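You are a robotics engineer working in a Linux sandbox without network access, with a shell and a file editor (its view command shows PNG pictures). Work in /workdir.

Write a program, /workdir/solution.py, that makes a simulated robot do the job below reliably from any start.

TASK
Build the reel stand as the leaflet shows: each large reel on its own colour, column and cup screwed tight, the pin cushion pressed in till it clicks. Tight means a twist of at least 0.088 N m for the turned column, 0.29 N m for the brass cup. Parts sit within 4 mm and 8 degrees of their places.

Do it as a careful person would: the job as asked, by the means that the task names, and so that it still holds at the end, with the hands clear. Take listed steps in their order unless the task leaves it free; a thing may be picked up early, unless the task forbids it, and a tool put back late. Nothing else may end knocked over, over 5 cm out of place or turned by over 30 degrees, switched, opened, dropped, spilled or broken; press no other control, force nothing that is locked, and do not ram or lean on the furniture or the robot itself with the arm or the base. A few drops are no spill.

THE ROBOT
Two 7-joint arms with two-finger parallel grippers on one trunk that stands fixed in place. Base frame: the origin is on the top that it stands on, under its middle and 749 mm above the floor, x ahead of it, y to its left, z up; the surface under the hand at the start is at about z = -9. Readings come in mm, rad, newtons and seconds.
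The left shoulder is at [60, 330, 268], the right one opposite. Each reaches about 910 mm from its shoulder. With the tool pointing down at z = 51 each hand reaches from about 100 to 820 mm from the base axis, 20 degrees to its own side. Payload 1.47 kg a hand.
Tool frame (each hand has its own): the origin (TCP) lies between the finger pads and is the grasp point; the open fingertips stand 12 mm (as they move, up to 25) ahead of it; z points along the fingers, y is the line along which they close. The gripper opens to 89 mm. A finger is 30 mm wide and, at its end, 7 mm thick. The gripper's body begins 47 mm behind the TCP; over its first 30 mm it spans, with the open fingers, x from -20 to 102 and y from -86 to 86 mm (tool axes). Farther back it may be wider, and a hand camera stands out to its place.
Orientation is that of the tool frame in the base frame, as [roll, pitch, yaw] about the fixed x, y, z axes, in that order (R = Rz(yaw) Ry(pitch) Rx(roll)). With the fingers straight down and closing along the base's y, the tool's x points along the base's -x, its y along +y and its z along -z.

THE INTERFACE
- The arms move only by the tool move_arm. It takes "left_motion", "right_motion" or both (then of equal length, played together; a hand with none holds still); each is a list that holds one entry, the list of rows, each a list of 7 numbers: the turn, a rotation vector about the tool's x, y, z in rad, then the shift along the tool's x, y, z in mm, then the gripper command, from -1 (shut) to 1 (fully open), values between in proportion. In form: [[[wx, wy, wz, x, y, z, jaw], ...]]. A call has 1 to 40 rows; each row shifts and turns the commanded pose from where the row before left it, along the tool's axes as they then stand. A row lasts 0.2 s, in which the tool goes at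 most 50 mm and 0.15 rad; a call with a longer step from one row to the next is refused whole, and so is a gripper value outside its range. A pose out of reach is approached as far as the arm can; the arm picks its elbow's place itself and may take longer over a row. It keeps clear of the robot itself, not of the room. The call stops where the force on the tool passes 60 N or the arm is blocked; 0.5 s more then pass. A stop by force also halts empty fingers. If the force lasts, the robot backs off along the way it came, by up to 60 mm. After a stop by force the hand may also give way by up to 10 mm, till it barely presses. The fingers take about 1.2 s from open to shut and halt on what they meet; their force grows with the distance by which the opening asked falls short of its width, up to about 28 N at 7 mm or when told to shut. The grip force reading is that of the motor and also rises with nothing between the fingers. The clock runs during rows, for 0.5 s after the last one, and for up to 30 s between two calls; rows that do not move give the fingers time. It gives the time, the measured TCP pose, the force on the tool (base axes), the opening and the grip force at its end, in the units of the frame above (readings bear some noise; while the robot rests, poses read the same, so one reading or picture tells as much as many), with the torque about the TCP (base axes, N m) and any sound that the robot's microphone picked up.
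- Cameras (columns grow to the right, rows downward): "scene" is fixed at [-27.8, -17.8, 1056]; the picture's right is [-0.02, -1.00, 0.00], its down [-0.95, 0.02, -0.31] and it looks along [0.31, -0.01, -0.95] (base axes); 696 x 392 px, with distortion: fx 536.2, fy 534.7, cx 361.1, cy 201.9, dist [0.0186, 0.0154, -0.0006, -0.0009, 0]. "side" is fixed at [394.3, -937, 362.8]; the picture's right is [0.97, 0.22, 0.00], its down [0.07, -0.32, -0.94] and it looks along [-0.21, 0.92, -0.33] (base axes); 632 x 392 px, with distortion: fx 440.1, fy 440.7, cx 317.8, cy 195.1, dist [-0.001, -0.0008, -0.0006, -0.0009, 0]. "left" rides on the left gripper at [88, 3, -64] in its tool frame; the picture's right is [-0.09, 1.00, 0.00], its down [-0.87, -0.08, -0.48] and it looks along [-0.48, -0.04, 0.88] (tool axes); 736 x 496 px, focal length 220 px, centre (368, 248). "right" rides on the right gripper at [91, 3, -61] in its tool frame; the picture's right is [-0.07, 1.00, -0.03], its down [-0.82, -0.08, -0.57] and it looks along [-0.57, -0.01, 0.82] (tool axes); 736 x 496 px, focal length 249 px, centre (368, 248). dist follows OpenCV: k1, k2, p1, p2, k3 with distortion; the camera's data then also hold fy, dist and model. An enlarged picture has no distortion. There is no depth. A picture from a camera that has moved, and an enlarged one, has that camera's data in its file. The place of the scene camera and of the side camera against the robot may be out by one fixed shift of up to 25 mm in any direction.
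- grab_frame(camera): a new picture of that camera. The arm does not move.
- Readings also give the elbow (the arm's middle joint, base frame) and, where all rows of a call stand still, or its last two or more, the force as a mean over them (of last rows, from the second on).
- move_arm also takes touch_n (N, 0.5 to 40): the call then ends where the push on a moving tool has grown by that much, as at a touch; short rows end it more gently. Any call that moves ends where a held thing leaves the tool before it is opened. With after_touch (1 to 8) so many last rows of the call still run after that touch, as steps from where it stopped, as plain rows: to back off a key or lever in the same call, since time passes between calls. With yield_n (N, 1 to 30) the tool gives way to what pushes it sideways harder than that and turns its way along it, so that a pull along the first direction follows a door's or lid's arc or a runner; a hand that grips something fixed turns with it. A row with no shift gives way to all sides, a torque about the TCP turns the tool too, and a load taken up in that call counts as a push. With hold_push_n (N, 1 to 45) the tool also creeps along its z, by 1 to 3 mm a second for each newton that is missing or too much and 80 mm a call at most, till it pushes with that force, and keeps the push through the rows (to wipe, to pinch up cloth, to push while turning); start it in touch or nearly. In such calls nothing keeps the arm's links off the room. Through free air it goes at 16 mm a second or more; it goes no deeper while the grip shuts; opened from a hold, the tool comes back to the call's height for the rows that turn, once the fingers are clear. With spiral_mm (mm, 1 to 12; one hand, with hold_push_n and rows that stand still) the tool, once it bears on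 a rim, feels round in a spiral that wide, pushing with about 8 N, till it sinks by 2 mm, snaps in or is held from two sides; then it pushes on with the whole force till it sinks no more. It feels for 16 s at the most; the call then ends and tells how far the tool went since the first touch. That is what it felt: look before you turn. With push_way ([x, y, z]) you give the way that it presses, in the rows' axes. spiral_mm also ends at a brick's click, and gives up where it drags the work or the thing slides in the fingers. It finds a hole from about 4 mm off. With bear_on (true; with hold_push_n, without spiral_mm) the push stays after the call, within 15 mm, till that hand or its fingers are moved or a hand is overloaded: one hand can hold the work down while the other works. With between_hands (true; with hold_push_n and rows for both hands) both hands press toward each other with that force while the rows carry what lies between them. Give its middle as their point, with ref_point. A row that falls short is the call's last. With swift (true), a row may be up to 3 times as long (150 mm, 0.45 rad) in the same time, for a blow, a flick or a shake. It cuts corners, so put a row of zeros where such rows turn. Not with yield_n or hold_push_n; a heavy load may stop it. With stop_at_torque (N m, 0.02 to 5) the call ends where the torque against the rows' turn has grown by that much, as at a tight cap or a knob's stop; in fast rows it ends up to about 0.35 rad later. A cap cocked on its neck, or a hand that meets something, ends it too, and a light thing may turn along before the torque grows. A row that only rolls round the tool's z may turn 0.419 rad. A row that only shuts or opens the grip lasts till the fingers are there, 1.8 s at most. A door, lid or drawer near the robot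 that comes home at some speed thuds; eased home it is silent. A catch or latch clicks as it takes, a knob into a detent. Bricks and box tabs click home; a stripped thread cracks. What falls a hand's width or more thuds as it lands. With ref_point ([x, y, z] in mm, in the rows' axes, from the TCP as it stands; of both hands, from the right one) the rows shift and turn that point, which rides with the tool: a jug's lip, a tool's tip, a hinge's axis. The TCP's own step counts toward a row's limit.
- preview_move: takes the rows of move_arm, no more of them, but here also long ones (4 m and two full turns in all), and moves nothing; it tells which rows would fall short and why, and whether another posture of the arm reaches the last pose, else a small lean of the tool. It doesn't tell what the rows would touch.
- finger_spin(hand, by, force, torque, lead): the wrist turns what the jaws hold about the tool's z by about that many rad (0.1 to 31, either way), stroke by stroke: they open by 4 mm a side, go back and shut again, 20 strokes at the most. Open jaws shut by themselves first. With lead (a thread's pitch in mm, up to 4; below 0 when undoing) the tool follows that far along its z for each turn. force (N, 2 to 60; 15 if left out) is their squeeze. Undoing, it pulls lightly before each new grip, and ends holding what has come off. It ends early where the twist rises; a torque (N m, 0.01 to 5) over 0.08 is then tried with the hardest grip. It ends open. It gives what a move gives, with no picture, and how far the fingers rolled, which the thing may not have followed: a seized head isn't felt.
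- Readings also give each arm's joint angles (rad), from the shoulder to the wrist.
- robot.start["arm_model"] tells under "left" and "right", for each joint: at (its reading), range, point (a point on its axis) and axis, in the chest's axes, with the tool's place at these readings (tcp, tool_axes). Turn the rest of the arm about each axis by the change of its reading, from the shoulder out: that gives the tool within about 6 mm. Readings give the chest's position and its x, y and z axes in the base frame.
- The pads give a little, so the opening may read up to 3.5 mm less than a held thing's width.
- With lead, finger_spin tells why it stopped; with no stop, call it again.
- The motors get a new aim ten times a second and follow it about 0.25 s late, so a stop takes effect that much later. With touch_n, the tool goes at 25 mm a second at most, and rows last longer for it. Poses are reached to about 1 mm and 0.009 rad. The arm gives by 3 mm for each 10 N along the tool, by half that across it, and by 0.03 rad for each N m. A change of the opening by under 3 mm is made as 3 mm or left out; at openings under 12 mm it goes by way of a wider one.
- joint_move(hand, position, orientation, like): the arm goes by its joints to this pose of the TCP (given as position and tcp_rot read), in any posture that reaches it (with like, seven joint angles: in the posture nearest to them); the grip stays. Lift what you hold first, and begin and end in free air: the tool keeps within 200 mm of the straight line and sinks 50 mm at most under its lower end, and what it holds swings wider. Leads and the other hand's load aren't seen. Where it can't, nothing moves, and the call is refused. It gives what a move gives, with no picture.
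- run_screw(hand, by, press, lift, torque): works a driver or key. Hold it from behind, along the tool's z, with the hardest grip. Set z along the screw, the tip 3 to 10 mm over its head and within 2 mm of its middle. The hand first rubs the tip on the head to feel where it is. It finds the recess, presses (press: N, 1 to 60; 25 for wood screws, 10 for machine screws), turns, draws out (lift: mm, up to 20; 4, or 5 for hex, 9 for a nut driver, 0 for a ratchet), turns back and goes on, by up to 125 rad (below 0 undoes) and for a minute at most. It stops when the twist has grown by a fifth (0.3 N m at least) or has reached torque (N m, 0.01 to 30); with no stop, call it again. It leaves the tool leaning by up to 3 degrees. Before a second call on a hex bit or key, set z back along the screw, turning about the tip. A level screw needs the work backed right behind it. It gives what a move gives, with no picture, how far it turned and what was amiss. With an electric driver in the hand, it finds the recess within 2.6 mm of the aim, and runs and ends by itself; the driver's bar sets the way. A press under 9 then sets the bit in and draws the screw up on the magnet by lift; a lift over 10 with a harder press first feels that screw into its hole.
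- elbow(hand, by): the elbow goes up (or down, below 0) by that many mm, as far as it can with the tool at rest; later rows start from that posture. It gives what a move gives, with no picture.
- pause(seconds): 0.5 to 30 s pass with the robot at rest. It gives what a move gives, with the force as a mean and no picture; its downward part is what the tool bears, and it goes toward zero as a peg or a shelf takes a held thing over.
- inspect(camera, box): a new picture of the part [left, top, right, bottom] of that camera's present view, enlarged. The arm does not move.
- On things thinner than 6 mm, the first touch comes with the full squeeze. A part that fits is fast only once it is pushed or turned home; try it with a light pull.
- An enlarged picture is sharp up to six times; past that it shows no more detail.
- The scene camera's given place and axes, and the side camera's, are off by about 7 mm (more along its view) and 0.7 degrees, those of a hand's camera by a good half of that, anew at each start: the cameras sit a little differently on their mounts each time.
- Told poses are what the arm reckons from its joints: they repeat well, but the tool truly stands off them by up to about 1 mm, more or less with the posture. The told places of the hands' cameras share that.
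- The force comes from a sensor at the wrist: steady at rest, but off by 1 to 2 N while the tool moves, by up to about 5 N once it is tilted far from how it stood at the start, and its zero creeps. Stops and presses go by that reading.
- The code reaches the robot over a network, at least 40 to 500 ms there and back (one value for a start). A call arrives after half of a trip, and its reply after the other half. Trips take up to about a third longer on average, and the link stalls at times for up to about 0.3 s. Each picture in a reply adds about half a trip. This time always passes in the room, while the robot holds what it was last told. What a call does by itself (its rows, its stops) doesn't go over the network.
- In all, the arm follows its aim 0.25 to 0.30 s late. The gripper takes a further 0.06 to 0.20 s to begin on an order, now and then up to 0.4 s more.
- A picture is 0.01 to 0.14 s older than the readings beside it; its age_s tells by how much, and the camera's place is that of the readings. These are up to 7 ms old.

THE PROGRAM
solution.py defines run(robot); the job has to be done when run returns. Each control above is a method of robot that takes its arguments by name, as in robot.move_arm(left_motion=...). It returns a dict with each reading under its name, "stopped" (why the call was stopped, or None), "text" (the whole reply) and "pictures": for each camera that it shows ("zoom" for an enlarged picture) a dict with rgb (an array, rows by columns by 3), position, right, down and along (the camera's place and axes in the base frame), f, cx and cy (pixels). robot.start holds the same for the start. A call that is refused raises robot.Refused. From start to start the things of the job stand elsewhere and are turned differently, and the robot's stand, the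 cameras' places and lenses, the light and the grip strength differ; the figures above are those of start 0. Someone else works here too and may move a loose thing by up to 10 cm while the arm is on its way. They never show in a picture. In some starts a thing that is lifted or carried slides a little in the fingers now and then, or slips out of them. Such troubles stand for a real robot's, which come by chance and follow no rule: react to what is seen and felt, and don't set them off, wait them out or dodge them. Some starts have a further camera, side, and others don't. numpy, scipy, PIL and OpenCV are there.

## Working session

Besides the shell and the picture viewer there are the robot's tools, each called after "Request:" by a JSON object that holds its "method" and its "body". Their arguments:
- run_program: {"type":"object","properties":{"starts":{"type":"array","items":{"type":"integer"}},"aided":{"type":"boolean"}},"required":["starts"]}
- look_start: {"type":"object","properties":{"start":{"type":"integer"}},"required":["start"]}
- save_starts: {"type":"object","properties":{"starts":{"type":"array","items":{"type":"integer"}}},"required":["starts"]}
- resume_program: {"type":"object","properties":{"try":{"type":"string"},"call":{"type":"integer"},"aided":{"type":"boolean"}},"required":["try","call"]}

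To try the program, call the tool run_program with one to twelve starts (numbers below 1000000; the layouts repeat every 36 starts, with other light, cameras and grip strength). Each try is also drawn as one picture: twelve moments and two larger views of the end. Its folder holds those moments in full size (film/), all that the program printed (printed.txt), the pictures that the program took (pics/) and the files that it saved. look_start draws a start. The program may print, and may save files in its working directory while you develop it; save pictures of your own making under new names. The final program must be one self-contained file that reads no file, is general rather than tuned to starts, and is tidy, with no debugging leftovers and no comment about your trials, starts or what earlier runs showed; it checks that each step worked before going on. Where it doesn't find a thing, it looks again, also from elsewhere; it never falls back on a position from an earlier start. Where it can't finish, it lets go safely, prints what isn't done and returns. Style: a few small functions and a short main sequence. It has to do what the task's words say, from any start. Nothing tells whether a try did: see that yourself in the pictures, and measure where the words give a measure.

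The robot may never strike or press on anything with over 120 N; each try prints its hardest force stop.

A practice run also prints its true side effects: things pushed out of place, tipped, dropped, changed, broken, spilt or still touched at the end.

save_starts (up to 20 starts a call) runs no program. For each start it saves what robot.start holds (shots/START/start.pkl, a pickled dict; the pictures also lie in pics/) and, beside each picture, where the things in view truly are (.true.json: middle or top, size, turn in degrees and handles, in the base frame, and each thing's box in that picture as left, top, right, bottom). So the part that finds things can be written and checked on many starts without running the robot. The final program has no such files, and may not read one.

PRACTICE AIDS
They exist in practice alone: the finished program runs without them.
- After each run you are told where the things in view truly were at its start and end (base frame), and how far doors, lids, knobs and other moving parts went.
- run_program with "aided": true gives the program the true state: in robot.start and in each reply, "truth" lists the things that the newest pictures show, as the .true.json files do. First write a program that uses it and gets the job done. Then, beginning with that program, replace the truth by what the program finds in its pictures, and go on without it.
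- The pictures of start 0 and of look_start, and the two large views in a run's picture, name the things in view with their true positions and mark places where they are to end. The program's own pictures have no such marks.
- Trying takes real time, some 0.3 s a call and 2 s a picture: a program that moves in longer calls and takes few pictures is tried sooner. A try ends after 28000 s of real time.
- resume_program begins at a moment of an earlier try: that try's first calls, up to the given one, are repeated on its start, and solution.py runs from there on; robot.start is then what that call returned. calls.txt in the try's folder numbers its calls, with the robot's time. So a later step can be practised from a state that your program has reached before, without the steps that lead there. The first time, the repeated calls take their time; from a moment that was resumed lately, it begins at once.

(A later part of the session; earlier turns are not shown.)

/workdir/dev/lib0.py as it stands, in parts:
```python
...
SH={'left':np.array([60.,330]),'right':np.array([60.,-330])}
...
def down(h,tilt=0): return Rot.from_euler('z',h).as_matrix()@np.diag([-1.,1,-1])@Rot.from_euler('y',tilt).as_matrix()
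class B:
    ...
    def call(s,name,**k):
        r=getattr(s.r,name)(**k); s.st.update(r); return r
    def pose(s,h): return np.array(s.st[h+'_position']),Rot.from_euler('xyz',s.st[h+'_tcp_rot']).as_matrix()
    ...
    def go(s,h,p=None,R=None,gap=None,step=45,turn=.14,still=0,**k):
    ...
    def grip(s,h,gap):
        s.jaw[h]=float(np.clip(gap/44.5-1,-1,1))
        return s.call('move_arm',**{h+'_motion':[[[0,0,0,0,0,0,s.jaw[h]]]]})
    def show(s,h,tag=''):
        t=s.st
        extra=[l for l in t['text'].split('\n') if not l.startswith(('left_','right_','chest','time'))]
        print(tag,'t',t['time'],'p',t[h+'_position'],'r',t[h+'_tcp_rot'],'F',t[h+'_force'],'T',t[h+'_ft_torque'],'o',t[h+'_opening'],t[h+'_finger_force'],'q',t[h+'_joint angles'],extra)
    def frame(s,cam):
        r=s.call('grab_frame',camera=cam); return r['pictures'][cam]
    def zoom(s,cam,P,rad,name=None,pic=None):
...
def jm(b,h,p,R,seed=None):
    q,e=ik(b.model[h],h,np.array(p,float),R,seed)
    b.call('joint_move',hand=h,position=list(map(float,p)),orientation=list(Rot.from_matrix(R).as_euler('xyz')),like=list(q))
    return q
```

```bash
cd /workdir; cat $(ls -d runs/* | tail -1)/printed.txt | sed 's/ q \[[^]]*\]//; s/ r \[[^]]*\]//' | cut -c1-260
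```

```text
viewer t 14.1 p [400.4, -129.5, 270.0] F [0.8, 0.0, -0.2] T [0.03, 0.06, 0.1] o 88.8 0.1 []
grip t 17.6 p [400.2, 329.9, 160.6] F [0.2, 0.1, 0.0] T [-0.01, 0.02, -0.01] o 88.8 0.0 ["left joints allow a turn about the tool's z of: [5.411, -1.571]"]
grip t 19.6 p [400.1, 329.9, 160.5] F [0.1, 0.1, 0.0] T [-0.01, 0.01, 0.0] o 50.0 0.0 ["left joints allow a turn about the tool's z of: [5.411, -1.571]"]
grip t 21.2 p [400.1, 330.0, 160.5] F [0.0, 0.1, 0.0] T [-0.01, 0.0, 0.0] o 14.8 0.0 ["left joints allow a turn about the tool's z of: [5.411, -1.571]"]
cup at t 29.7 p [460.6, 182.7, 31.7] F [-0.1, 0.0, 0.2] T [0.0, -0.02, -0.01] o 70.4 0.0 ["left joints allow a turn about the tool's z of: [2.269, -4.712]"]
cup grip t 31.9 p [460.3, 182.8, 31.7] F [0.1, 0.1, 0.2] T [-0.01, -0.01, -0.01] o 44.0 27.3 ["left joints allow a turn about the tool's z of: [2.269, -4.712]"]
cup up t 35.6 p [460.9, 183.3, 162.2] F [0.2, 0.1, -1.0] T [-0.02, 0.03, 0.0] o 44.0 27.6 []
STOP stopped in row 1 (left hand): the force on the tool changed by as much as was asked; the commanded pose now lies on the row's line, as far along as the tool got
cup down t 49.8 p [461.3, 183.5, 31.8] F [-0.4, 0.2, 0.6] T [-0.01, 0.0, -0.01] o 44.0 27.2 ["left joints allow a turn about the tool's z of: [2.269, -4.712]", "stopped in row 1 (left hand): the force on the tool changed by as much as was asked; the commanded 
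pin at t 58.4 p [303.7, 327.3, 44.4] F [0.1, -0.1, 0.0] T [0.01, -0.01, -0.01] o 24.4 0.0 ["left joints allow a turn about the tool's z of: [3.491, -3.665]"]
pin grip t 59.9 p [303.3, 327.4, 45.4] F [0.0, -0.2, 0.0] T [0.03, 0.0, -0.01] o 6.8 27.5 ["left joints allow a turn about the tool's z of: [3.491, -3.665]"]
pin up t 63.6 p [304.2, 326.7, 173.8] F [0.3, -0.1, 0.0] T [0.01, 0.04, -0.01] o 6.8 27.6 []
pin down t 75.5 p [303.5, 327.2, 42.5] F [-0.1, 0.0, 0.2] T [0.0, -0.01, 0.0] o 0.0 22.8 ["left joints allow a turn about the tool's z of: [3.491, -3.665]"]
large at t 83.7 p [465.5, 58.2, 29.7] F [0.0, 0.1, 0.0] T [-0.01, -0.01, 0.0] o 54.8 0.1 ["left joints allow a turn about the tool's z of: [2.793, -4.712]"]
large grip t 85.1 p [465.7, 58.2, 29.5] F [-0.2, 0.0, 0.2] T [0.0, -0.02, 0.0] o 33.2 27.4 ["left joints allow a turn about the tool's z of: [2.793, -4.712]"]
large up t 88.8 p [465.7, 57.5, 160.0] F [0.0, -0.1, -0.2] T [0.01, 0.0, -0.01] o 33.2 28.1 []
large down t 102.6 p [466.6, 57.9, 29.2] F [-0.2, -0.1, 2.7] T [0.04, 0.04, 0.0] o 33.2 28.1 ["left joints allow a turn about the tool's z of: [2.793, -4.712]"]
viewer t 111.9 p [399.7, 130.6, 270.1] F [0.0, 0.0, -0.6] T [-0.09, 0.0, -0.01] o 55.2 0.0 []
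cush at t 117.0 p [474.4, -379.4, 25.3] F [-0.1, -0.5, 0.4] T [0.07, 0.0, 0.0] o 70.0 0.0 ["right joints allow a turn about the tool's z of: [4.887, -2.793]"]
cush grip t 119.2 p [474.3, -379.3, 25.1] F [-0.1, -0.5, 0.7] T [0.07, -0.01, 0.0] o 44.0 26.6 ["right joints allow a turn about the tool's z of: [4.887, -2.793]"]
cush up t 122.9 p [473.4, -379.2, 155.7] F [0.0, -0.3, -0.2] T [0.05, 0.01, 0.0] o 44.0 27.1 []
STOP stopped in row 1 (right hand): the force on the tool changed by as much as was asked; the commanded pose now lies on the row's line, as far along as the tool got
cush down t 137.2 p [474.5, -378.8, 25.1] F [-0.1, -0.4, 1.0] T [0.07, 0.03, 0.0] o 44.0 27.1 ["right joints allow a turn about the tool's z of: [4.887, -2.793]", "stopped in row 1 (right hand): the force on the tool changed by as much as was asked; the comman
small at t 146.3 p [332.5, -154.9, 22.3] F [-0.2, -0.3, 0.3] T [0.04, -0.02, 0.0] o 49.6 0.0 ["right joints allow a turn about the tool's z of: [2.443, -3.491]"]
small grip t 147.8 p [332.4, -154.8, 22.4] F [-0.2, -0.2, 0.5] T [0.03, -0.01, -0.01] o 25.2 27.8 ["right joints allow a turn about the tool's z of: [2.443, -3.491]"]
small up t 151.4 p [332.9, -155.1, 153.7] F [0.0, -0.5, -0.1] T [0.08, 0.02, 0.0] o 25.2 27.9 []
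STOP stopped in row 1 (right hand): the force on the tool changed by as much as was asked; the commanded pose now lies on the row's line, as far along as the tool got
small down t 162.1 p [332.7, -154.8, 22.1] F [0.5, -0.4, 0.9] T [0.07, 0.06, 0.0] o 25.2 28.4 ["right joints allow a turn about the tool's z of: [2.443, -3.491]", "stopped in row 1 (right hand): the force on the tool changed by as much as was asked; the comman
tier at t 169.5 p [230.1, -302.5, 40.1] F [0.2, -0.6, 0.1] T [0.09, 0.04, -0.01] o 50.0 0.0 ['right hand out of reach, approached as far as the arm can: row 6 (row 6: joint 4 at its end (1 is at the shoulder); short by 7.0 mm and 0.0 rad)', "right joints allow
tier grip t 170.9 p [230.6, -302.8, 40.1] F [0.4, -0.5, 0.0] T [0.06, 0.06, 0.0] o 28.1 28.1 ["right joints allow a turn about the tool's z of: [2.094, -2.967]"]
tier up t 174.6 p [228.5, -303.0, 161.0] F [0.2, -0.3, -1.2] T [0.04, 0.05, 0.0] o 28.1 27.4 []
tier down t 185.7 p [230.5, -302.5, 40.0] F [0.8, -1.2, 0.5] T [0.19, 0.08, -0.03] o 28.1 27.8 ['right hand out of reach, approached as far as the arm can: row 1 (row 1: joint 4 at its end (1 is at the shoulder); short by 10.0 mm and 0.0 rad)', "right joints a
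col at t 194.2 p [409.3, -165.3, 19.2] F [0.3, -0.4, 0.3] T [0.06, 0.04, 0.0] o 50.0 0.1 ["right joints allow a turn about the tool's z of: [4.712, -2.269]"]
col grip t 195.9 p [409.0, -165.1, 19.7] F [0.2, -0.8, 0.7] T [0.08, 0.07, -0.01] o 24.8 27.8 ["right joints allow a turn about the tool's z of: [4.712, -2.269]"]
col up t 199.6 p [408.1, -164.8, 149.0] F [0.5, -0.7, -0.5] T [0.11, 0.07, -0.01] o 24.8 27.5 []
STOP stopped in row 1 (right hand): the force on the tool changed by as much as was asked; the commanded pose now lies on the row's line, as far along as the tool got
col down t 213.5 p [408.6, -165.1, 19.6] F [0.5, -0.4, 0.5] T [0.14, 0.05, -0.01] o 24.8 28.2 ["right joints allow a turn about the tool's z of: [4.712, -2.269]", "stopped in row 1 (right hand): the force on the tool changed by as much as was asked; the comman
```

```bash
cd /workdir && cat > /tmp/a.py <<'E'
import sys,pickle,numpy as np,cv2
D={z['name']:z for z in pickle.load(open('runs/008_start3/data.pkl','rb'))}
def plane(z,ax,lo,hi,zlo,zhi,res,grid):
    p,R=z['pose']; Z,A=np.mgrid[zlo:zhi:res,lo:hi:res]
    d=p+A[...,None]*R[:,ax]+Z[...,None]*R[:,2]-z['position']; w=d@z['along']
    im=cv2.remap(z['rgb'][:,:,::-1].copy(),(z['cx']+z['f']*(d@z['right'])/w).astype('f4'),(z['cy']+z['f']*(d@z['down'])/w).astype('f4'),1)
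    im=(255*(im/255.)**.7).astype('u1')
    for a in range(-300,300,grid):
        for c in range(-300,300,grid):
            cv2.circle(im,(int((a-lo)/res),int((c-zlo)/res)),1,(0,255,0),-1)
        cv2.putText(im,str(a),(int((a-lo)/res),10),0,.35,(0,0,255)); cv2.putText(im,str(a),(0,int((a-zlo)/res)),0,.35,(0,0,255))
    return im
a=[plane(D[n],1,-110,110,-160,40,.4,20) for n in('front89','front50','front15')]
s=plane(D['side'],0,-100,120,-160,40,.4,20)
cv2.imwrite('/tmp/o.png',np.vstack([np.hstack(a[:2]),np.hstack([a[2],s])]))
N=['cup','cush','large','small']
a=[plane(D[n],1,-35,35,-15,55,.18,10) for n in N]+[plane(D[n+'_under'],1,-35,35,-15,55,.18,10) for n in N]+[plane(D[n],1,-35,35,-15,55,.18,10) for n in ('pin','pin_under','tier_under','col')]
cv2.imwrite('/tmp/o2.png',np.vstack([np.hstack(a[k:k+4]) for k in(0,4,8)]))
E
python3 /tmp/a.py
```

```text
(no output)
```

View /tmp/o.png

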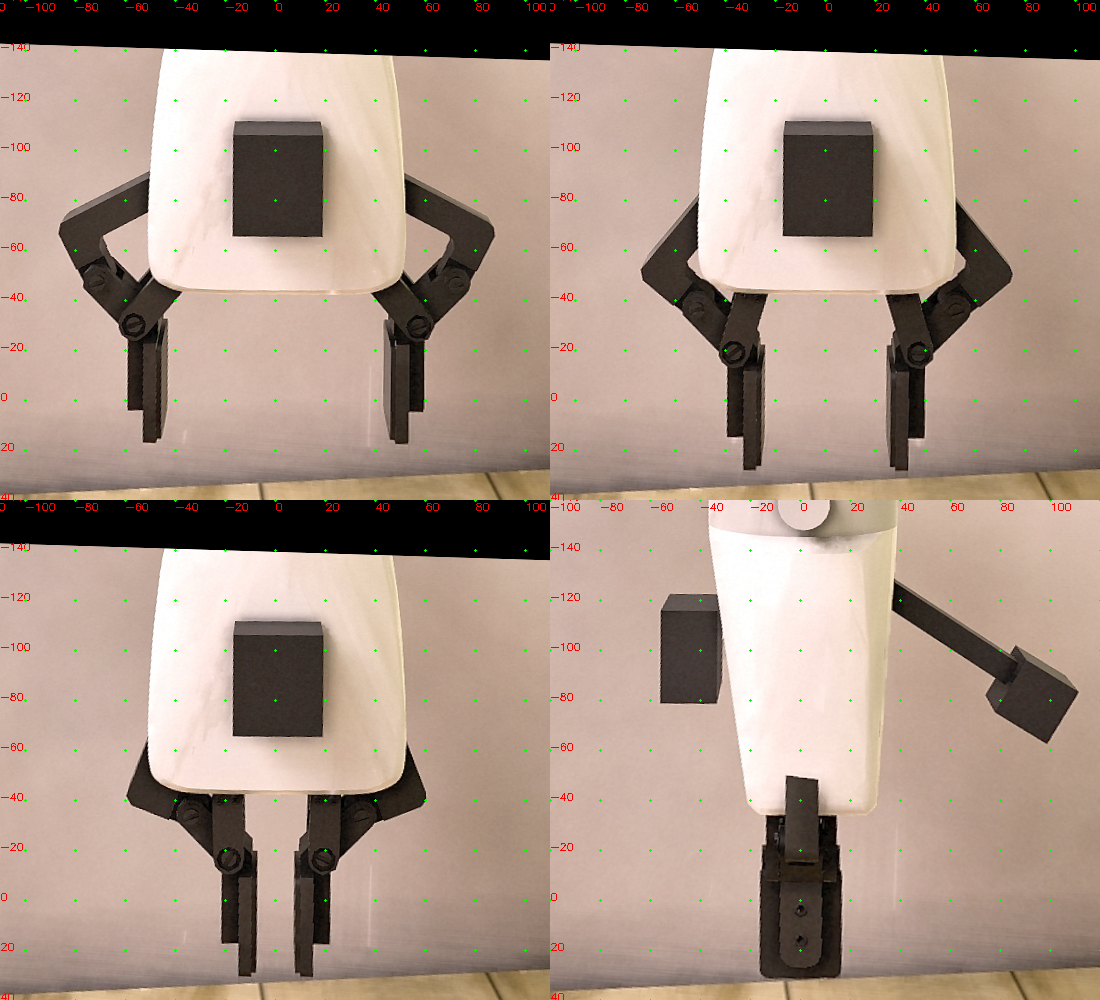

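View /tmp/o2.png

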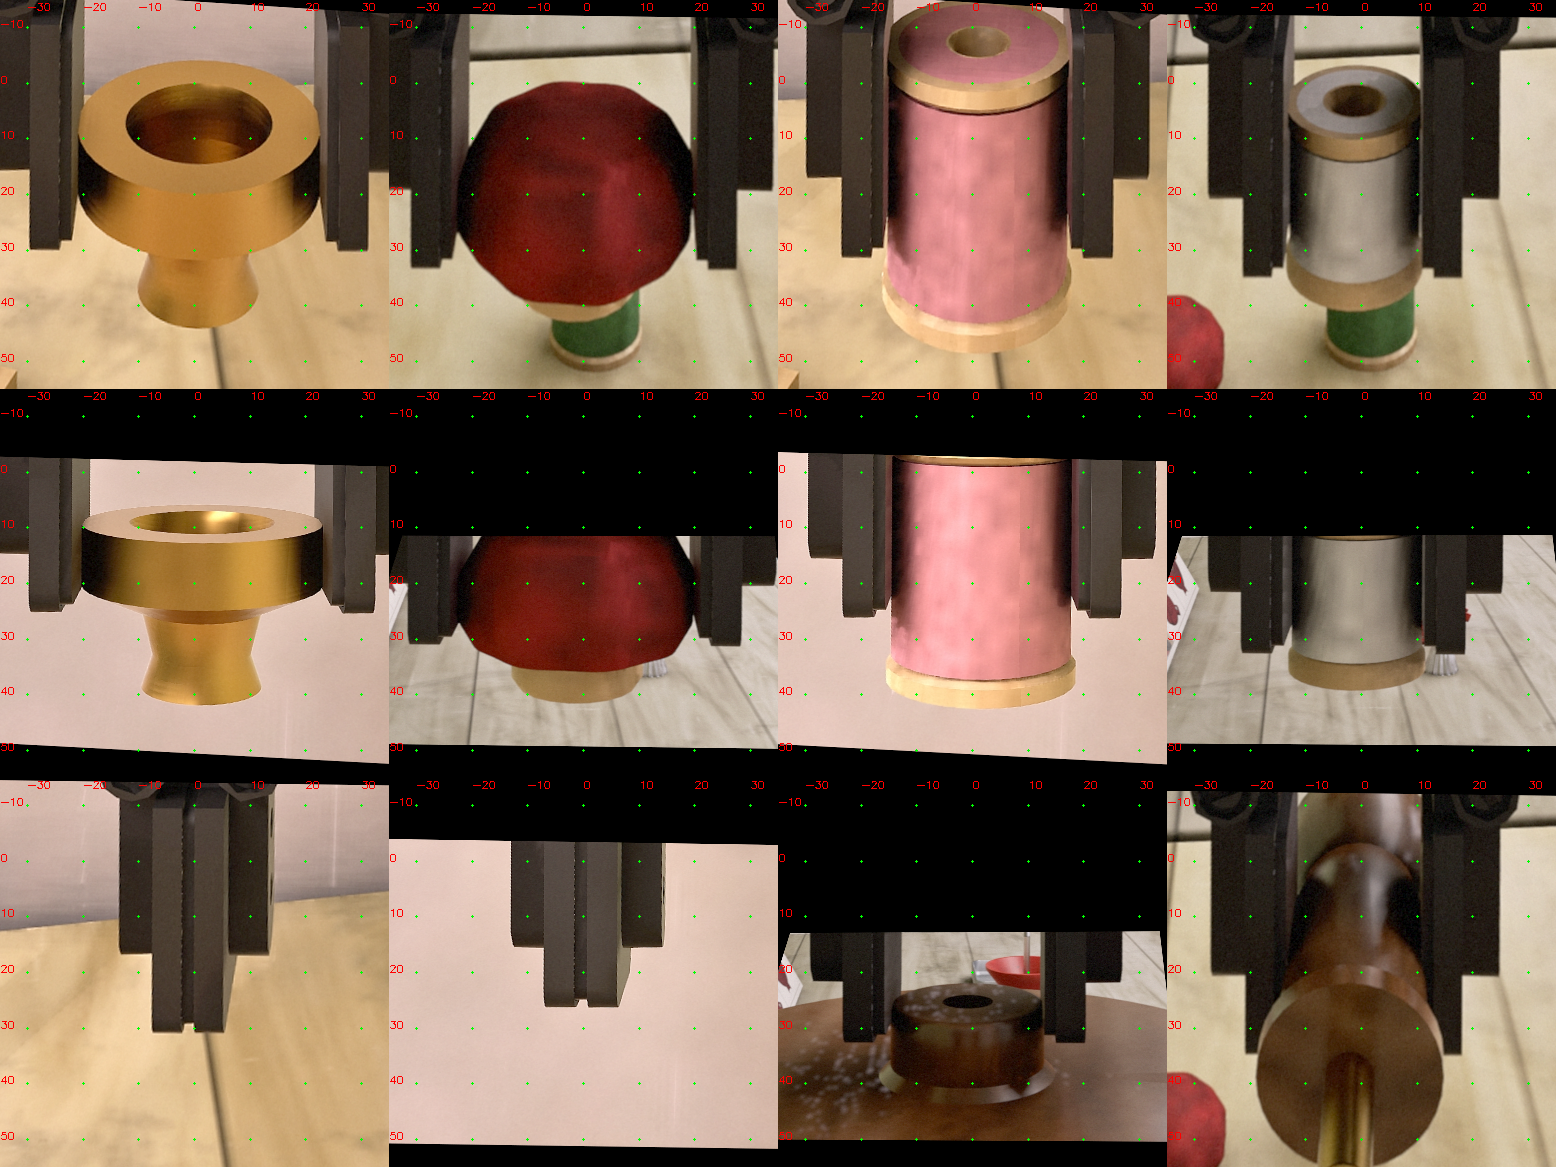

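```bash
cd /workdir && cat >> dev/lib0.py <<'E'
PARK={h:np.array([380,SH[h][1],350]) for h in SH}
def tr(b,*names):
    b.frame('scene')
    for t in b.st.get('truth',[]):
        if any(n in t['name'] for n in names): print('   TRUE',t['name'],t['centre'],t['yaw'],t['tilt'],t['foot_top_z'],{k:v for k,v in t.items() if k not in('name','centre','yaw','tilt','foot_top_z')})
def still(b,h,n=2,turn=0,**k):
    return b.call('move_arm',**{h+'_motion':[[[0,0,turn,0,0,0,float(np.clip(b.jaw[h],-1,1))]]*n]},**k)
def pick(b,h,p,g,hd,name,top=200):
    p=np.array(p,float)
    jm(b,h,[*p[:2],top],down(hd)); b.grip(h,g); b.go(h,p+[0,0,10],down(hd),step=25); b.go(h,p,down(hd)); b.grip(h,0); b.show(h,name+' grip')
    b.go(h,[*p[:2],top],step=25); b.show(h,name+' up')
E
cat > tools/pr <<'E'
#!/bin/bash
cd /workdir; n=$(ls -d runs/* | tail -1 | cut -c6-8)
for d in runs/${1:-$n}*; do echo == $d; cat $d/printed.txt | sed 's/ q \[[^]]*\]//; s/ r \[[^]]*\]//; s/"[a-z]* joints allow a turn about the tool.s z of: \([^"]*\)"/\1/; s/; the commanded pose now lies on the row.s line, as far along as the tool got//; s/the force on the tool changed by as much as was asked/touch/' | grep -v ^STOP | cut -c1-${2:-420}; done
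E
chmod +x tools/pr
cat > dev/e5.py <<'E'
def run(robot):
    b=B(robot); b.model=robot.start['arm_model']
    for h in SH:
        p,R=b.pose(h); b.go(h,[min(p[0],420),p[1],380])
    for h in SH: jm(b,h,PARK[h],down(np.pi))
    A,h='right','left'
    u=np.array([np.cos(np.radians(260)),np.sin(np.radians(260)),0])
    foot=np.array([406,-183,6])-55*u
    pick(b,A,foot+30*u+[0,0,13],50,np.radians(260),'col')
    RA=down(-np.pi/2,np.pi/4)@Rot.from_euler('z',np.pi).as_matrix()
    M=np.array([330,0,230.])
    jm(b,A,M,RA); b.show(A,'meet'); tr(b,'column')
    up=-RA[:,0]; foot=M+13*RA[:,2]-30*up
    RB=down(np.pi/2,np.pi/4)@Rot.from_euler('z',np.pi).as_matrix(); print(up,RB[:,2])
    b.grip(h,50)
    jm(b,h,foot+up*160,RB); b.show(h,'pre')
    b.frame(h)
    b.go(h,foot+up*82,RB,step=15); b.show(h,'at'); b.grip(h,0); b.show(h,'grip'); b.frame('side'); b.grip(A,50); b.show(h,'rel')
    b.go(A,M-RA[:,2]*70); jm(b,A,[330,-250,130],down(-np.pi/2,.9)); b.show(A,'view')
    az=np.arctan2(-336,249)
    R=down(az+np.pi+2.7)
    jm(b,h,[309,-6,170],R); b.show(h,'over'); tr(b,'column'); b.frame(h)
    b.go(h,[309,-6,5+14+82+6],R,step=15); b.show(h,'near'); b.zoom(A,[309,-6,50],60,'a')
    b.go(h,[309,-6,5+82],R,step=1.5,touch_n=3); b.show(h,'touch'); b.zoom(A,[309,-6,50],60,'b')
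    still(b,h,3,hold_push_n=8,spiral_mm=4); b.show(h,'spiral'); b.zoom(A,[309,-6,50],60,'c'); tr(b,'column','base')
    for i in range(4):
        still(b,h,6,turn=.22,hold_push_n=5,stop_at_torque=.15); b.show(h,'turn')
    b.zoom(A,[309,-6,50],60,'d'); tr(b,'column','base')
    b.call('finger_spin',hand=h,by=20,force=20,torque=.15,lead=1.25); b.show(h,'spin'); b.zoom(A,[309,-6,50],60,'e'); tr(b,'column','base')
E
cat dev/lib0.py dev/e5.py > solution.py
```

```text
(no output)
```

Request:
{"method": "run_program", "body": {"starts": [39,75], "aided": true}}

```text
start 39: the program ran to its end; ended at 149 s after 41 calls; force stops 0; side effects: the hand isn't clear of rs column; picture: runs/009_start39/film.png
truly, at the start (base frame, mm): reel stand base middle [309.0, -6.0, 18.0], turned -93.0 degrees; large red reel middle [467.0, -102.0, 13.0], turned 49.0 degrees; large yellow reel middle [150.0, 39.0, 13.0], turned 128.0 degrees; large green reel middle [402.0, -413.0, 13.0], turned -14.0 degrees; large blue reel middle [234.0, 221.0, 13.0], turned -176.0 degrees; large pink reel middle [466.0, 58.0, 13.0], turned -23.0 degrees; upper tier middle [229.0, -303.0, 5.0], turned -4.0 degrees; brass pin middle [279.0, 259.0, 18.0], turned -32.0 degrees; small white reel middle [333.0, -155.0, 6.0], turned -128.0 degrees; brass pin middle [291.0, 293.0, 18.0], turned 141.0 degrees; small white reel middle [265.0, 148.0, 6.0], turned 137.0 degrees; brass pin middle [304.0, 327.0, 18.0], turned 147.0 degrees; small white reel middle [451.0, -44.0, 6.0], turned 27.0 degrees; brass pin middle [316.0, 361.0, 18.0], turned -136.0 degrees; small white reel middle [414.0, -308.0, 6.0], turned -154.0 degrees; turned column middle [406.0, -183.0, 6.0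], turned 80.0 degrees
truly, at the end (base frame, mm): reel stand base middle [307.0, -3.0, 18.0], turned -98.0 degrees; large red reel middle [467.0, -102.0, 13.0], turned 49.0 degrees; large yellow reel middle [150.0, 39.0, 13.0], turned 128.0 degrees; large green reel middle [402.0, -413.0, 13.0], turned -14.0 degrees; large blue reel middle [234.0, 221.0, 13.0], turned -176.0 degrees; large pink reel middle [466.0, 58.0, 13.0], turned -23.0 degrees; upper tier middle [229.0, -303.0, 5.0], turned -4.0 degrees; brass pin middle [279.0, 259.0, 18.0], turned -32.0 degrees; small white reel middle [333.0, -155.0, 6.0], turned -128.0 degrees; brass pin middle [291.0, 293.0, 18.0], turned 141.0 degrees; small white reel middle [265.0, 148.0, 6.0], turned 137.0 degrees; brass pin middle [304.0, 327.0, 18.0], turned 147.0 degrees; small white reel middle [451.0, -44.0, 6.0], turned 27.0 degrees; brass pin middle [316.0, 361.0, 18.0], turned -136.0 degrees; small white reel middle [414.0, -308.0, 6.0], turned -154.0 degrees; turned column middle [307.0, -3.0, 64.0], turned -43.0 degrees
 lies on the row's line, as far along as the tool got
touch t 52.8 p [308.6, -5.8, 94.2] r [3.14, 0.0, 1.773] F [-0.3, -0.2, 0.4] T [0.05, -0.01, -0.01] o 30.0 27.6 q [0.88, 0.045, 0.054, 2.416, -0.005, 0.679, 2.712] ["left joints allow a turn about the tool's z of: [5.76, -0.349]", "stopped in row 11 (left hand): the force on the tool changed by as much as was asked; the commanded pose now lies on the row's line, as far along as the tool got"]
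spiral t 70.8 p [306.7, -4.6, 91.8] r [3.138, 0.007, 1.755] F [1.8, 0.8, 4.6] T [0.12, -0.06, 0.0] o 29.7 27.8 q [0.864, 0.042, 0.07, 2.431, -0.003, 0.661, 2.695] ["left joints allow a turn about the tool's z of: [5.76, -0.349]", 'the left tool went since the first touch: [-2.0, 1.3, -2.6]']
   TRUE reel stand base [307.0, -4.0, 18.0] -94.0 0 [-9.0, 45.0] {'size': [181.0, 181.0, 54.0]}
   TRUE turned column [307.0, -4.0, 68.0] -81.0 0 [13.0, 123.0] {'size': [30.0, 30.0, 110.0]}
turn t 73.8 p [306.4, -4.4, 91.5] r [3.138, 0.005, 0.453] F [2.2, -0.2, 4.6] T [0.22, 0.14, 0.0] o 29.7 28.1 q [0.808, 0.044, 0.126, 2.428, 0.0, 0.667, 1.388] ["left joints allow a turn about the tool's z of: [4.363, -1.571]"]
turn t 75.8 p [306.4, -4.2, 91.2] r [3.138, 0.001, -0.868] F [0.6, 2.3, 5.4] T [0.07, 0.07, 0.01] o 29.7 27.6 q [0.75, 0.047, 0.183, 2.424, -0.009, 0.672, 0.072] ["left joints allow a turn about the tool's z of: [3.142, -2.967]"]
turn t 77.9 p [306.7, -4.2, 90.9] r [3.14, -0.004, -2.188] F [3.1, 2.1, 3.0] T [0.09, 0.1, 0.03] o 29.7 28.2 q [0.693, 0.049, 0.241, 2.424, -0.014, 0.67, -1.246] ["left joints allow a turn about the tool's z of: [1.745, -4.189]"]
turn t 79.9 p [306.8, -4.4, 90.7] r [-3.141, 0.003, 2.771] F [1.7, -0.1, 4.1] T [0.28, -0.1, 0.0] o 29.7 27.5 q [0.635, 0.049, 0.298, 2.428, -0.026, 0.665, -2.557] ["left joints allow a turn about the tool's z of: [0.524, -5.585]"]
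   TRUE reel stand base [307.0, -4.0, 18.0] -94.0 0 [-9.0, 45.0] {'size': [181.0, 181.0, 54.0]}
   TRUE turned column [307.0, -4.0, 67.0] -23.0 0 [11.0, 122.0] {'size': [30.0, 30.0, 110.0]}
spin t 148.3 p [306.9, -3.9, 88.7] r [3.126, 0.007, -0.969] F [0.0, -0.3, 0.0] T [0.06, -0.01, 0.0] o 44.3 0.0 q [0.536, 0.059, 0.393, 2.421, -0.012, 0.672, -0.031] ['fingers rolled: 12.898', 'strokes: 7', 'stopped: the twist at the wrist rose to the torque asked for']
   TRUE reel stand base [307.0, -3.0, 18.0] -98.0 0 [-9.0, 45.0] {'size': [181.0, 181.0, 54.0]}
   TRUE turned column [307.0, -3.0, 64.0] -43.0 0 [9.0, 119.0] {'size': [30.0, 30.0, 110.0]}

start 75: the program ran to its end; ended at 132 s after 41 calls; force stops 0; side effects: the hand isn't clear of rs column; picture: runs/009_start75/film.png
truly, at the start (base frame, mm): reel stand base middle [309.0, -6.0, 18.0], turned -93.0 degrees; large red reel middle [467.0, -102.0, 13.0], turned 49.0 degrees; large yellow reel middle [150.0, 39.0, 13.0], turned 128.0 degrees; large green reel middle [402.0, -413.0, 13.0], turned -14.0 degrees; large blue reel middle [234.0, 220.0, 13.0], turned -176.0 degrees; large pink reel middle [466.0, 58.0, 13.0], turned -23.0 degrees; upper tier middle [229.0, -303.0, 5.0], turned -4.0 degrees; brass pin middle [280.0, 259.0, 18.0], turned -32.0 degrees; small white reel middle [333.0, -155.0, 6.0], turned -128.0 degrees; brass pin middle [292.0, 293.0, 18.0], turned 141.0 degrees; small white reel middle [265.0, 148.0, 6.0], turned 137.0 degrees; brass pin middle [304.0, 327.0, 18.0], turned 147.0 degrees; small white reel middle [451.0, -44.0, 6.0], turned 27.0 degrees; brass pin middle [316.0, 361.0, 18.0], turned -136.0 degrees; small white reel middle [414.0, -308.0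, 6.0], turned -154.0 degrees; turned column middle [406.0, -183.0, 6.0], turned 80.0 degrees
truly, at the end (base frame, mm): reel stand base middle [309.0, -6.0, 18.0], turned -94.0 degrees; large red reel middle [467.0, -102.0, 13.0], turned 49.0 degrees; large yellow reel middle [150.0, 39.0, 13.0], turned 128.0 degrees; large green reel middle [402.0, -413.0, 13.0], turned -14.0 degrees; large blue reel middle [234.0, 220.0, 13.0], turned -176.0 degrees; large pink reel middle [466.0, 58.0, 13.0], turned -23.0 degrees; upper tier middle [229.0, -303.0, 5.0], turned -4.0 degrees; small white reel middle [333.0, -155.0, 6.0], turned -128.0 degrees; small white reel middle [265.0, 148.0, 6.0], turned 137.0 degrees; small white reel middle [451.0, -44.0, 6.0], turned 27.0 degrees; small white reel middle [414.0, -308.0, 6.0], turned -154.0 degrees; turned column middle [309.0, -6.0, 64.0], turned -38.0 degrees; brass cup middle [462.0, 180.0, 6.0], turned -73.0 degrees; velvet pin cushion middle [472.0, -378.0, 7.0], turned -41.0 degrees; pin block middle [298.0, 310.0, 1.0], turned 71.0 degrees; stand leaflet middle [649.0, 5.0, 121.0], turned -85.0 degrees
, 0.04, 0.0] o 30.0 27.7 q [0.894, 0.026, 0.04, 2.402, -0.007, 0.717, 2.704] ["left joints allow a turn about the tool's z of: [5.76, -0.349]", "stopped in row 4 (left hand): the force on the tool changed by as much as was asked; the commanded pose now lies on the row's line, as far along as the tool got"]
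spiral t 54.2 p [308.5, -7.9, 93.4] r [3.126, 0.002, 1.768] F [0.7, -0.4, 0.9] T [0.02, 0.01, -0.01] o 30.0 28.2 q [0.89, 0.049, 0.052, 2.416, -0.024, 0.668, 2.728] ["left joints allow a turn about the tool's z of: [5.76, -0.349]", 'the left tool went since the first touch: [-0.7, -1.7, -11.0]', 'stopped in row 3 (left hand): it sank and bears again, or is held from two sides; the commanded pose is now the measured one']
   TRUE reel stand base [309.0, -6.0, 18.0] -93.0 0 [-9.0, 45.0] {'size': [181.0, 181.0, 54.0]}
   TRUE turned column [309.0, -6.0, 68.0] -80.0 0 [13.0, 123.0] {'size': [30.0, 30.0, 110.0]}
turn t 56.3 p [307.5, -7.3, 93.0] r [3.133, -0.016, 0.45] F [-3.1, 3.2, 3.9] T [-0.26, 0.05, 0.0] o 30.0 27.6 q [0.829, 0.045, 0.113, 2.424, -0.03, 0.661, 1.417] ["left joints allow a turn about the tool's z of: [4.363, -1.571]"]
turn t 58.1 p [307.7, -6.1, 92.8] r [-3.138, -0.005, -0.869] F [-1.5, 5.7, 3.7] T [-0.28, 0.3, 0.0] o 30.0 27.6 q [0.764, 0.047, 0.173, 2.423, -0.019, 0.668, 0.082] ["left joints allow a turn about the tool's z of: [3.142, -2.967]"]
turn t 60.0 p [309.0, -6.1, 92.3] r [-3.136, 0.007, -2.187] F [0.4, 4.5, 4.4] T [0.02, 0.26, 0.0] o 30.0 27.7 q [0.703, 0.051, 0.232, 2.417, -0.033, 0.672, -1.225] ["left joints allow a turn about the tool's z of: [1.745, -4.189]"]
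turn t 61.8 p [309.5, -7.3, 91.9] r [-3.138, 0.012, 2.768] F [0.6, 4.2, 4.4] T [-0.32, 0.18, 0.0] o 30.0 27.5 q [0.639, 0.051, 0.297, 2.423, -0.031, 0.658, -2.557] ["left joints allow a turn about the tool's z of: [0.524, -5.585]"]
   TRUE reel stand base [309.0, -6.0, 18.0] -93.0 0 [-9.0, 45.0] {'size': [181.0, 181.0, 54.0]}
   TRUE turned column [309.0, -6.0, 67.0] -22.0 0 [11.0, 122.0] {'size': [30.0, 30.0, 110.0]}
spin t 131.2 p [308.1, -6.7, 89.5] r [-3.122, -0.016, -0.883] F [0.2, 0.6, 0.4] T [-0.1, 0.03, -0.01] o 44.4 0.0 q [0.546, 0.056, 0.394, 2.429, -0.068, 0.648, 0.112] ['fingers rolled: 12.898', 'strokes: 7', 'stopped: the twist at the wrist rose to the torque asked for']
   TRUE reel stand base [309.0, -6.0, 18.0] -94.0 0 [-9.0, 45.0] {'size': [181.0, 181.0, 54.0]}
   TRUE turned column [309.0, -6.0, 64.0] -38.0 0 [9.0, 119.0] {'size': [30.0, 30.0, 110.0]}
```

```bash
cd /workdir; tools/pr
```

```text
== runs/009_start39
col grip t 19.6 p [410.0, -158.3, 19.7] F [-0.4, 0.2, 0.4] T [-0.02, -0.05, 0.0] o 30.0 27.9 [[4.712, -2.269]]
col up t 22.0 p [411.9, -158.6, 200.0] F [-0.1, 0.2, -0.7] T [-0.02, -0.02, -0.01] o 30.0 28.1 [[4.887, -2.094]]
meet t 26.0 p [329.8, 0.3, 230.1] F [-0.2, 0.0, -0.4] T [-0.03, -0.03, -0.02] o 30.0 27.8 []
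   TRUE turned column [329.0, 28.0, 239.0] -91.0 45 [189.0, 288.0] {'size': [30.0, 30.0, 110.0]}
[-0.    0.71  0.71] [-0.   -0.71 -0.71]
pre t 30.8 p [329.2, 101.2, 312.6] F [0.3, 0.3, 0.3] T [0.02, 0.03, -0.04] o 50.0 0.0 []
at t 33.3 p [330.7, 46.2, 257.0] F [0.2, -0.2, 0.3] T [0.05, 0.03, -0.02] o 50.0 0.1 [[6.109, -1.571]]
grip t 34.9 p [330.2, 46.5, 257.0] F [-2.1, 0.5, 1.2] T [0.06, 0.09, -0.07] o 30.0 28.1 [[6.109, -1.571]]
rel t 36.8 p [330.6, 46.3, 257.0] F [-0.1, 0.2, 0.1] T [0.01, -0.02, 0.01] o 30.0 27.8 [[1.571, -6.109]]
view t 43.8 p [329.8, -250.0, 129.9] F [-0.3, 0.2, 0.1] T [-0.02, -0.02, -0.02] o 50.0 0.2 []
over t 46.3 p [308.9, -6.2, 170.0] F [-0.3, -0.5, 0.3] T [0.08, -0.04, 0.01] o 30.0 27.9 []
   TRUE turned column [310.0, -6.0, 143.0] -80.0 1 [88.0, 199.0] {'size': [30.0, 30.0, 110.0]}
near t 49.0 p [308.8, -5.9, 106.6] F [0.0, -0.3, 0.3] T [0.04, 0.01, 0.0] o 30.0 28.3 [[5.76, -0.349]]
touch t 52.8 p [308.6, -5.8, 94.2] F [-0.3, -0.2, 0.4] T [0.05, -0.01, -0.01] o 30.0 27.6 [[5.76, -0.349], "stopped in row 11 (left hand): touch"]
spiral t 70.8 p [306.7, -4.6, 91.8] F [1.8, 0.8, 4.6] T [0.12, -0.06, 0.0] o 29.7 27.8 [[5.76, -0.349], 'the left tool went since the first touch: [-2.0, 1.3, -2.6]']
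   TRUE reel stand base [307.0, -4.0, 18.0] -94.0 0 [-9.0, 45.0] {'size': [181.0, 181.0, 54.0]}
   TRUE turned column [307.0, -4.0, 68.0] -81.0 0 [13.0, 123.0] {'size': [30.0, 30.0, 110.0]}
turn t 73.8 p [306.4, -4.4, 91.5] F [2.2, -0.2, 4.6] T [0.22, 0.14, 0.0] o 29.7 28.1 [[4.363, -1.571]]
turn t 75.8 p [306.4, -4.2, 91.2] F [0.6, 2.3, 5.4] T [0.07, 0.07, 0.01] o 29.7 27.6 [[3.142, -2.967]]
turn t 77.9 p [306.7, -4.2, 90.9] F [3.1, 2.1, 3.0] T [0.09, 0.1, 0.03] o 29.7 28.2 [[1.745, -4.189]]
turn t 79.9 p [306.8, -4.4, 90.7] F [1.7, -0.1, 4.1] T [0.28, -0.1, 0.0] o 29.7 27.5 [[0.524, -5.585]]
   TRUE reel stand base [307.0, -4.0, 18.0] -94.0 0 [-9.0, 45.0] {'size': [181.0, 181.0, 54.0]}
   TRUE turned column [307.0, -4.0, 67.0] -23.0 0 [11.0, 122.0] {'size': [30.0, 30.0, 110.0]}
spin t 148.3 p [306.9, -3.9, 88.7] F [0.0, -0.3, 0.0] T [0.06, -0.01, 0.0] o 44.3 0.0 ['fingers rolled: 12.898', 'strokes: 7', 'stopped: the twist at the wrist rose to the torque asked for']
   TRUE reel stand base [307.0, -3.0, 18.0] -98.0 0 [-9.0, 45.0] {'size': [181.0, 181.0, 54.0]}
   TRUE turned column [307.0, -3.0, 64.0] -43.0 0 [9.0, 119.0] {'size': [30.0, 30.0, 110.0]}
== runs/009_start75
col grip t 18.0 p [410.2, -158.2, 19.2] F [-0.2, 0.3, 0.2] T [-0.05, -0.01, 0.0] o 30.0 27.2 [[4.712, -2.269]]
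col up t 20.2 p [409.8, -158.4, 200.0] F [0.4, -0.1, -0.4] T [0.02, 0.04, 0.0] o 30.0 27.9 [[4.189, -2.094]]
meet t 23.9 p [330.1, 0.2, 230.5] F [0.0, -0.1, -0.4] T [-0.03, 0.0, -0.01] o 30.0 28.1 []
   TRUE turned column [330.0, 29.0, 240.0] -90.0 45 [190.0, 289.0] {'size': [30.0, 30.0, 110.0]}
[-0.    0.71  0.71] [-0.   -0.71 -0.71]
pre t 28.0 p [330.0, 100.9, 312.4] F [3.4, 0.3, 0.7] T [0.07, 0.36, -0.35] o 49.9 0.0 []
at t 29.9 p [329.7, 46.1, 257.7] F [2.7, 0.0, 0.5] T [0.08, 0.28, -0.3] o 49.9 0.1 [[6.109, -1.571]]
grip t 31.3 p [329.6, 46.1, 258.5] F [2.9, 0.3, 0.3] T [0.04, 0.29, -0.3] o 30.0 28.0 [[6.109, -1.571]]
rel t 32.9 p [329.6, 46.0, 258.3] F [2.9, 0.4, 0.4] T [0.04, 0.3, -0.31] o 30.0 27.6 [[1.571, -6.109]]
view t 39.3 p [329.9, -250.3, 129.6] F [-0.2, 0.4, 0.6] T [-0.11, -0.02, -0.02] o 49.9 0.1 []
over t 41.5 p [308.9, -6.3, 169.8] F [-0.2, 0.0, 0.4] T [0.0, -0.03, 0.0] o 30.0 28.0 []
   TRUE turned column [309.0, -5.0, 144.0] -79.0 0 [89.0, 199.0] {'size': [30.0, 30.0, 110.0]}
near t 43.3 p [309.0, -5.8, 107.0] F [0.3, -0.1, 0.0] T [0.02, 0.05, 0.0] o 30.0 28.0 [[5.76, -0.349]]
touch t 44.9 p [309.1, -5.7, 104.4] F [0.3, 0.4, 0.3] T [-0.05, 0.04, 0.0] o 30.0 27.7 [[5.76, -0.349], "stopped in row 4 (left hand): touch"]
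spiral t 54.2 p [308.5, -7.9, 93.4] F [0.7, -0.4, 0.9] T [0.02, 0.01, -0.01] o 30.0 28.2 [[5.76, -0.349], 'the left tool went since the first touch: [-0.7, -1.7, -11.0]', 'stopped in row 3 (left hand): it sank and bears again, or is held from two sides; the commanded pose is now the measured one']
   TRUE reel stand base [309.0, -6.0, 18.0] -93.0 0 [-9.0, 45.0] {'size': [181.0, 181.0, 54.0]}
   TRUE turned column [309.0, -6.0, 68.0] -80.0 0 [13.0, 123.0] {'size': [30.0, 30.0, 110.0]}
turn t 56.3 p [307.5, -7.3, 93.0] F [-3.1, 3.2, 3.9] T [-0.26, 0.05, 0.0] o 30.0 27.6 [[4.363, -1.571]]
turn t 58.1 p [307.7, -6.1, 92.8] F [-1.5, 5.7, 3.7] T [-0.28, 0.3, 0.0] o 30.0 27.6 [[3.142, -2.967]]
turn t 60.0 p [309.0, -6.1, 92.3] F [0.4, 4.5, 4.4] T [0.02, 0.26, 0.0] o 30.0 27.7 [[1.745, -4.189]]
turn t 61.8 p [309.5, -7.3, 91.9] F [0.6, 4.2, 4.4] T [-0.32, 0.18, 0.0] o 30.0 27.5 [[0.524, -5.585]]
   TRUE reel stand base [309.0, -6.0, 18.0] -93.0 0 [-9.0, 45.0] {'size': [181.0, 181.0, 54.0]}
   TRUE turned column [309.0, -6.0, 67.0] -22.0 0 [11.0, 122.0] {'size': [30.0, 30.0, 110.0]}
spin t 131.2 p [308.1, -6.7, 89.5] F [0.2, 0.6, 0.4] T [-0.1, 0.03, -0.01] o 44.4 0.0 ['fingers rolled: 12.898', 'strokes: 7', 'stopped: the twist at the wrist rose to the torque asked for']
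   TRUE reel stand base [309.0, -6.0, 18.0] -94.0 0 [-9.0, 45.0] {'size': [181.0, 181.0, 54.0]}
   TRUE turned column [309.0, -6.0, 64.0] -38.0 0 [9.0, 119.0] {'size': [30.0, 30.0, 110.0]}
```

```bash
cd /workdir && cat > dev/e6.py <<'E'
def base(b):
    b.frame('scene')
    t=[t for t in b.st['truth'] if 'base' in t['name']][0]; return np.array(t['centre'][:2]),np.radians(t['yaw'])
def run(robot):
    b=B(robot); b.model=pickle.load(open('/workdir/shots/39/start.pkl','rb'))['arm_model']; print('arm_model' in robot.start)
    h='left'
    c,yaw=base(b); az=np.arctan2(-336,249); R=down(az+np.pi+1)
    b.go(h,[*c,86],R); b.grip(h,0); b.show(h,'grip')
    still(b,h,10,hold_push_n=15); b.show(h,'push')
    for i in range(8):
        b.call('move_arm',left_motion=[[[0,0,.02,0,0,0,-1]]*3+[[0,0,0,0,0,0,-1]]*3],hold_push_n=15); b.show(h,'turn')
        if b.st['left_ft_torque'][2]>.36: break
    tr(b,'column','base')
    b.grip(h,50); b.go(h,[*c,200]); tr(b,'column','base'); jm(b,h,PARK[h],down(np.pi)); jm(b,'right',PARK['right'],down(np.pi))
    for k,(n,h,p) in enumerate((('red','right',[467,-102]),('yellow','right',[150,39]),('green','right',[402,-413]),('blue','left',[234,221]),('pink','left',[466,58]))):
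        if k==3: jm(b,'right',PARK['right'],down(np.pi))
        c,yaw=base(b); a=yaw-np.pi/2+k*2*np.pi/5; t=c+62*np.array([np.cos(a),np.sin(a)])
        pick(b,h,[*p,30],50,np.pi*(1.5 if h=='right' else .65),n)
        R=down(a+np.pi); jm(b,h,[*t,200],R); b.show(h,'over'); b.go(h,[*t,95],R,step=25); b.go(h,[*t,90],R)
        b.go(h,[*t,44],R,step=2,touch_n=3); b.show(h,'touch')
        if b.pose(h)[0][2]>55: still(b,h,3,hold_push_n=8,spiral_mm=4); b.show(h,'spiral')
        b.grip(h,44); b.go(h,[*t,200],step=25); tr(b,n+' reel','base')
    jm(b,h,PARK[h],down(np.pi)); h='right'
    c,yaw=base(b)
    pick(b,h,[229,-303,34],50,np.pi,'tier'); z0=b.st['right_position'][2]
    R=down(np.pi); jm(b,h,[*c,200],R); tr(b,'tier'); b.zoom(h,b.pose(h)[0]-[0,0,25],70,'tierown'); b.go(h,[*c,170],R); b.go(h,[*c,120],R,step=2,touch_n=3); b.show(h,'touch')
    if b.pose(h)[0][2]>140: still(b,h,3,hold_push_n=8,spiral_mm=4); b.show(h,'spiral')
    tr(b,'tier','base','column'); b.grip(h,44); b.go(h,[*c,230],step=25); tr(b,'tier','base')
    jm(b,h,[330,-250,200],down(-np.pi/2,.9)); h='left'
    c,yaw=base(b); b.zoom('right',[*c,110],50,'t')
    pick(b,h,[462,180,30],60,np.pi*.6,'cup')
    R=down(az+np.pi+2.7); jm(b,h,[*c,200],R); b.zoom(h,b.pose(h)[0]-[0,0,25],50,'cupown'); b.go(h,[*c,165],R); b.go(h,[*c,140],R,step=1.5,touch_n=3); b.show(h,'touch'); b.zoom('right',[*c,110],50,'u')
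    still(b,h,3,hold_push_n=8,spiral_mm=3); b.show(h,'spiral'); b.zoom('right',[*c,110],50,'v')
    for i in range(2):
        still(b,h,12,turn=.22,hold_push_n=5,stop_at_torque=.15); b.show(h,'turn')
    b.call('finger_spin',hand=h,by=25,force=20,torque=.08,lead=1.25); b.show(h,'spin'); b.zoom('right',[*c,110],50,'w'); tr(b,'column','base','tier','cup')
E
cat dev/lib0.py dev/e6.py > solution.py
```

```text
(no output)
```

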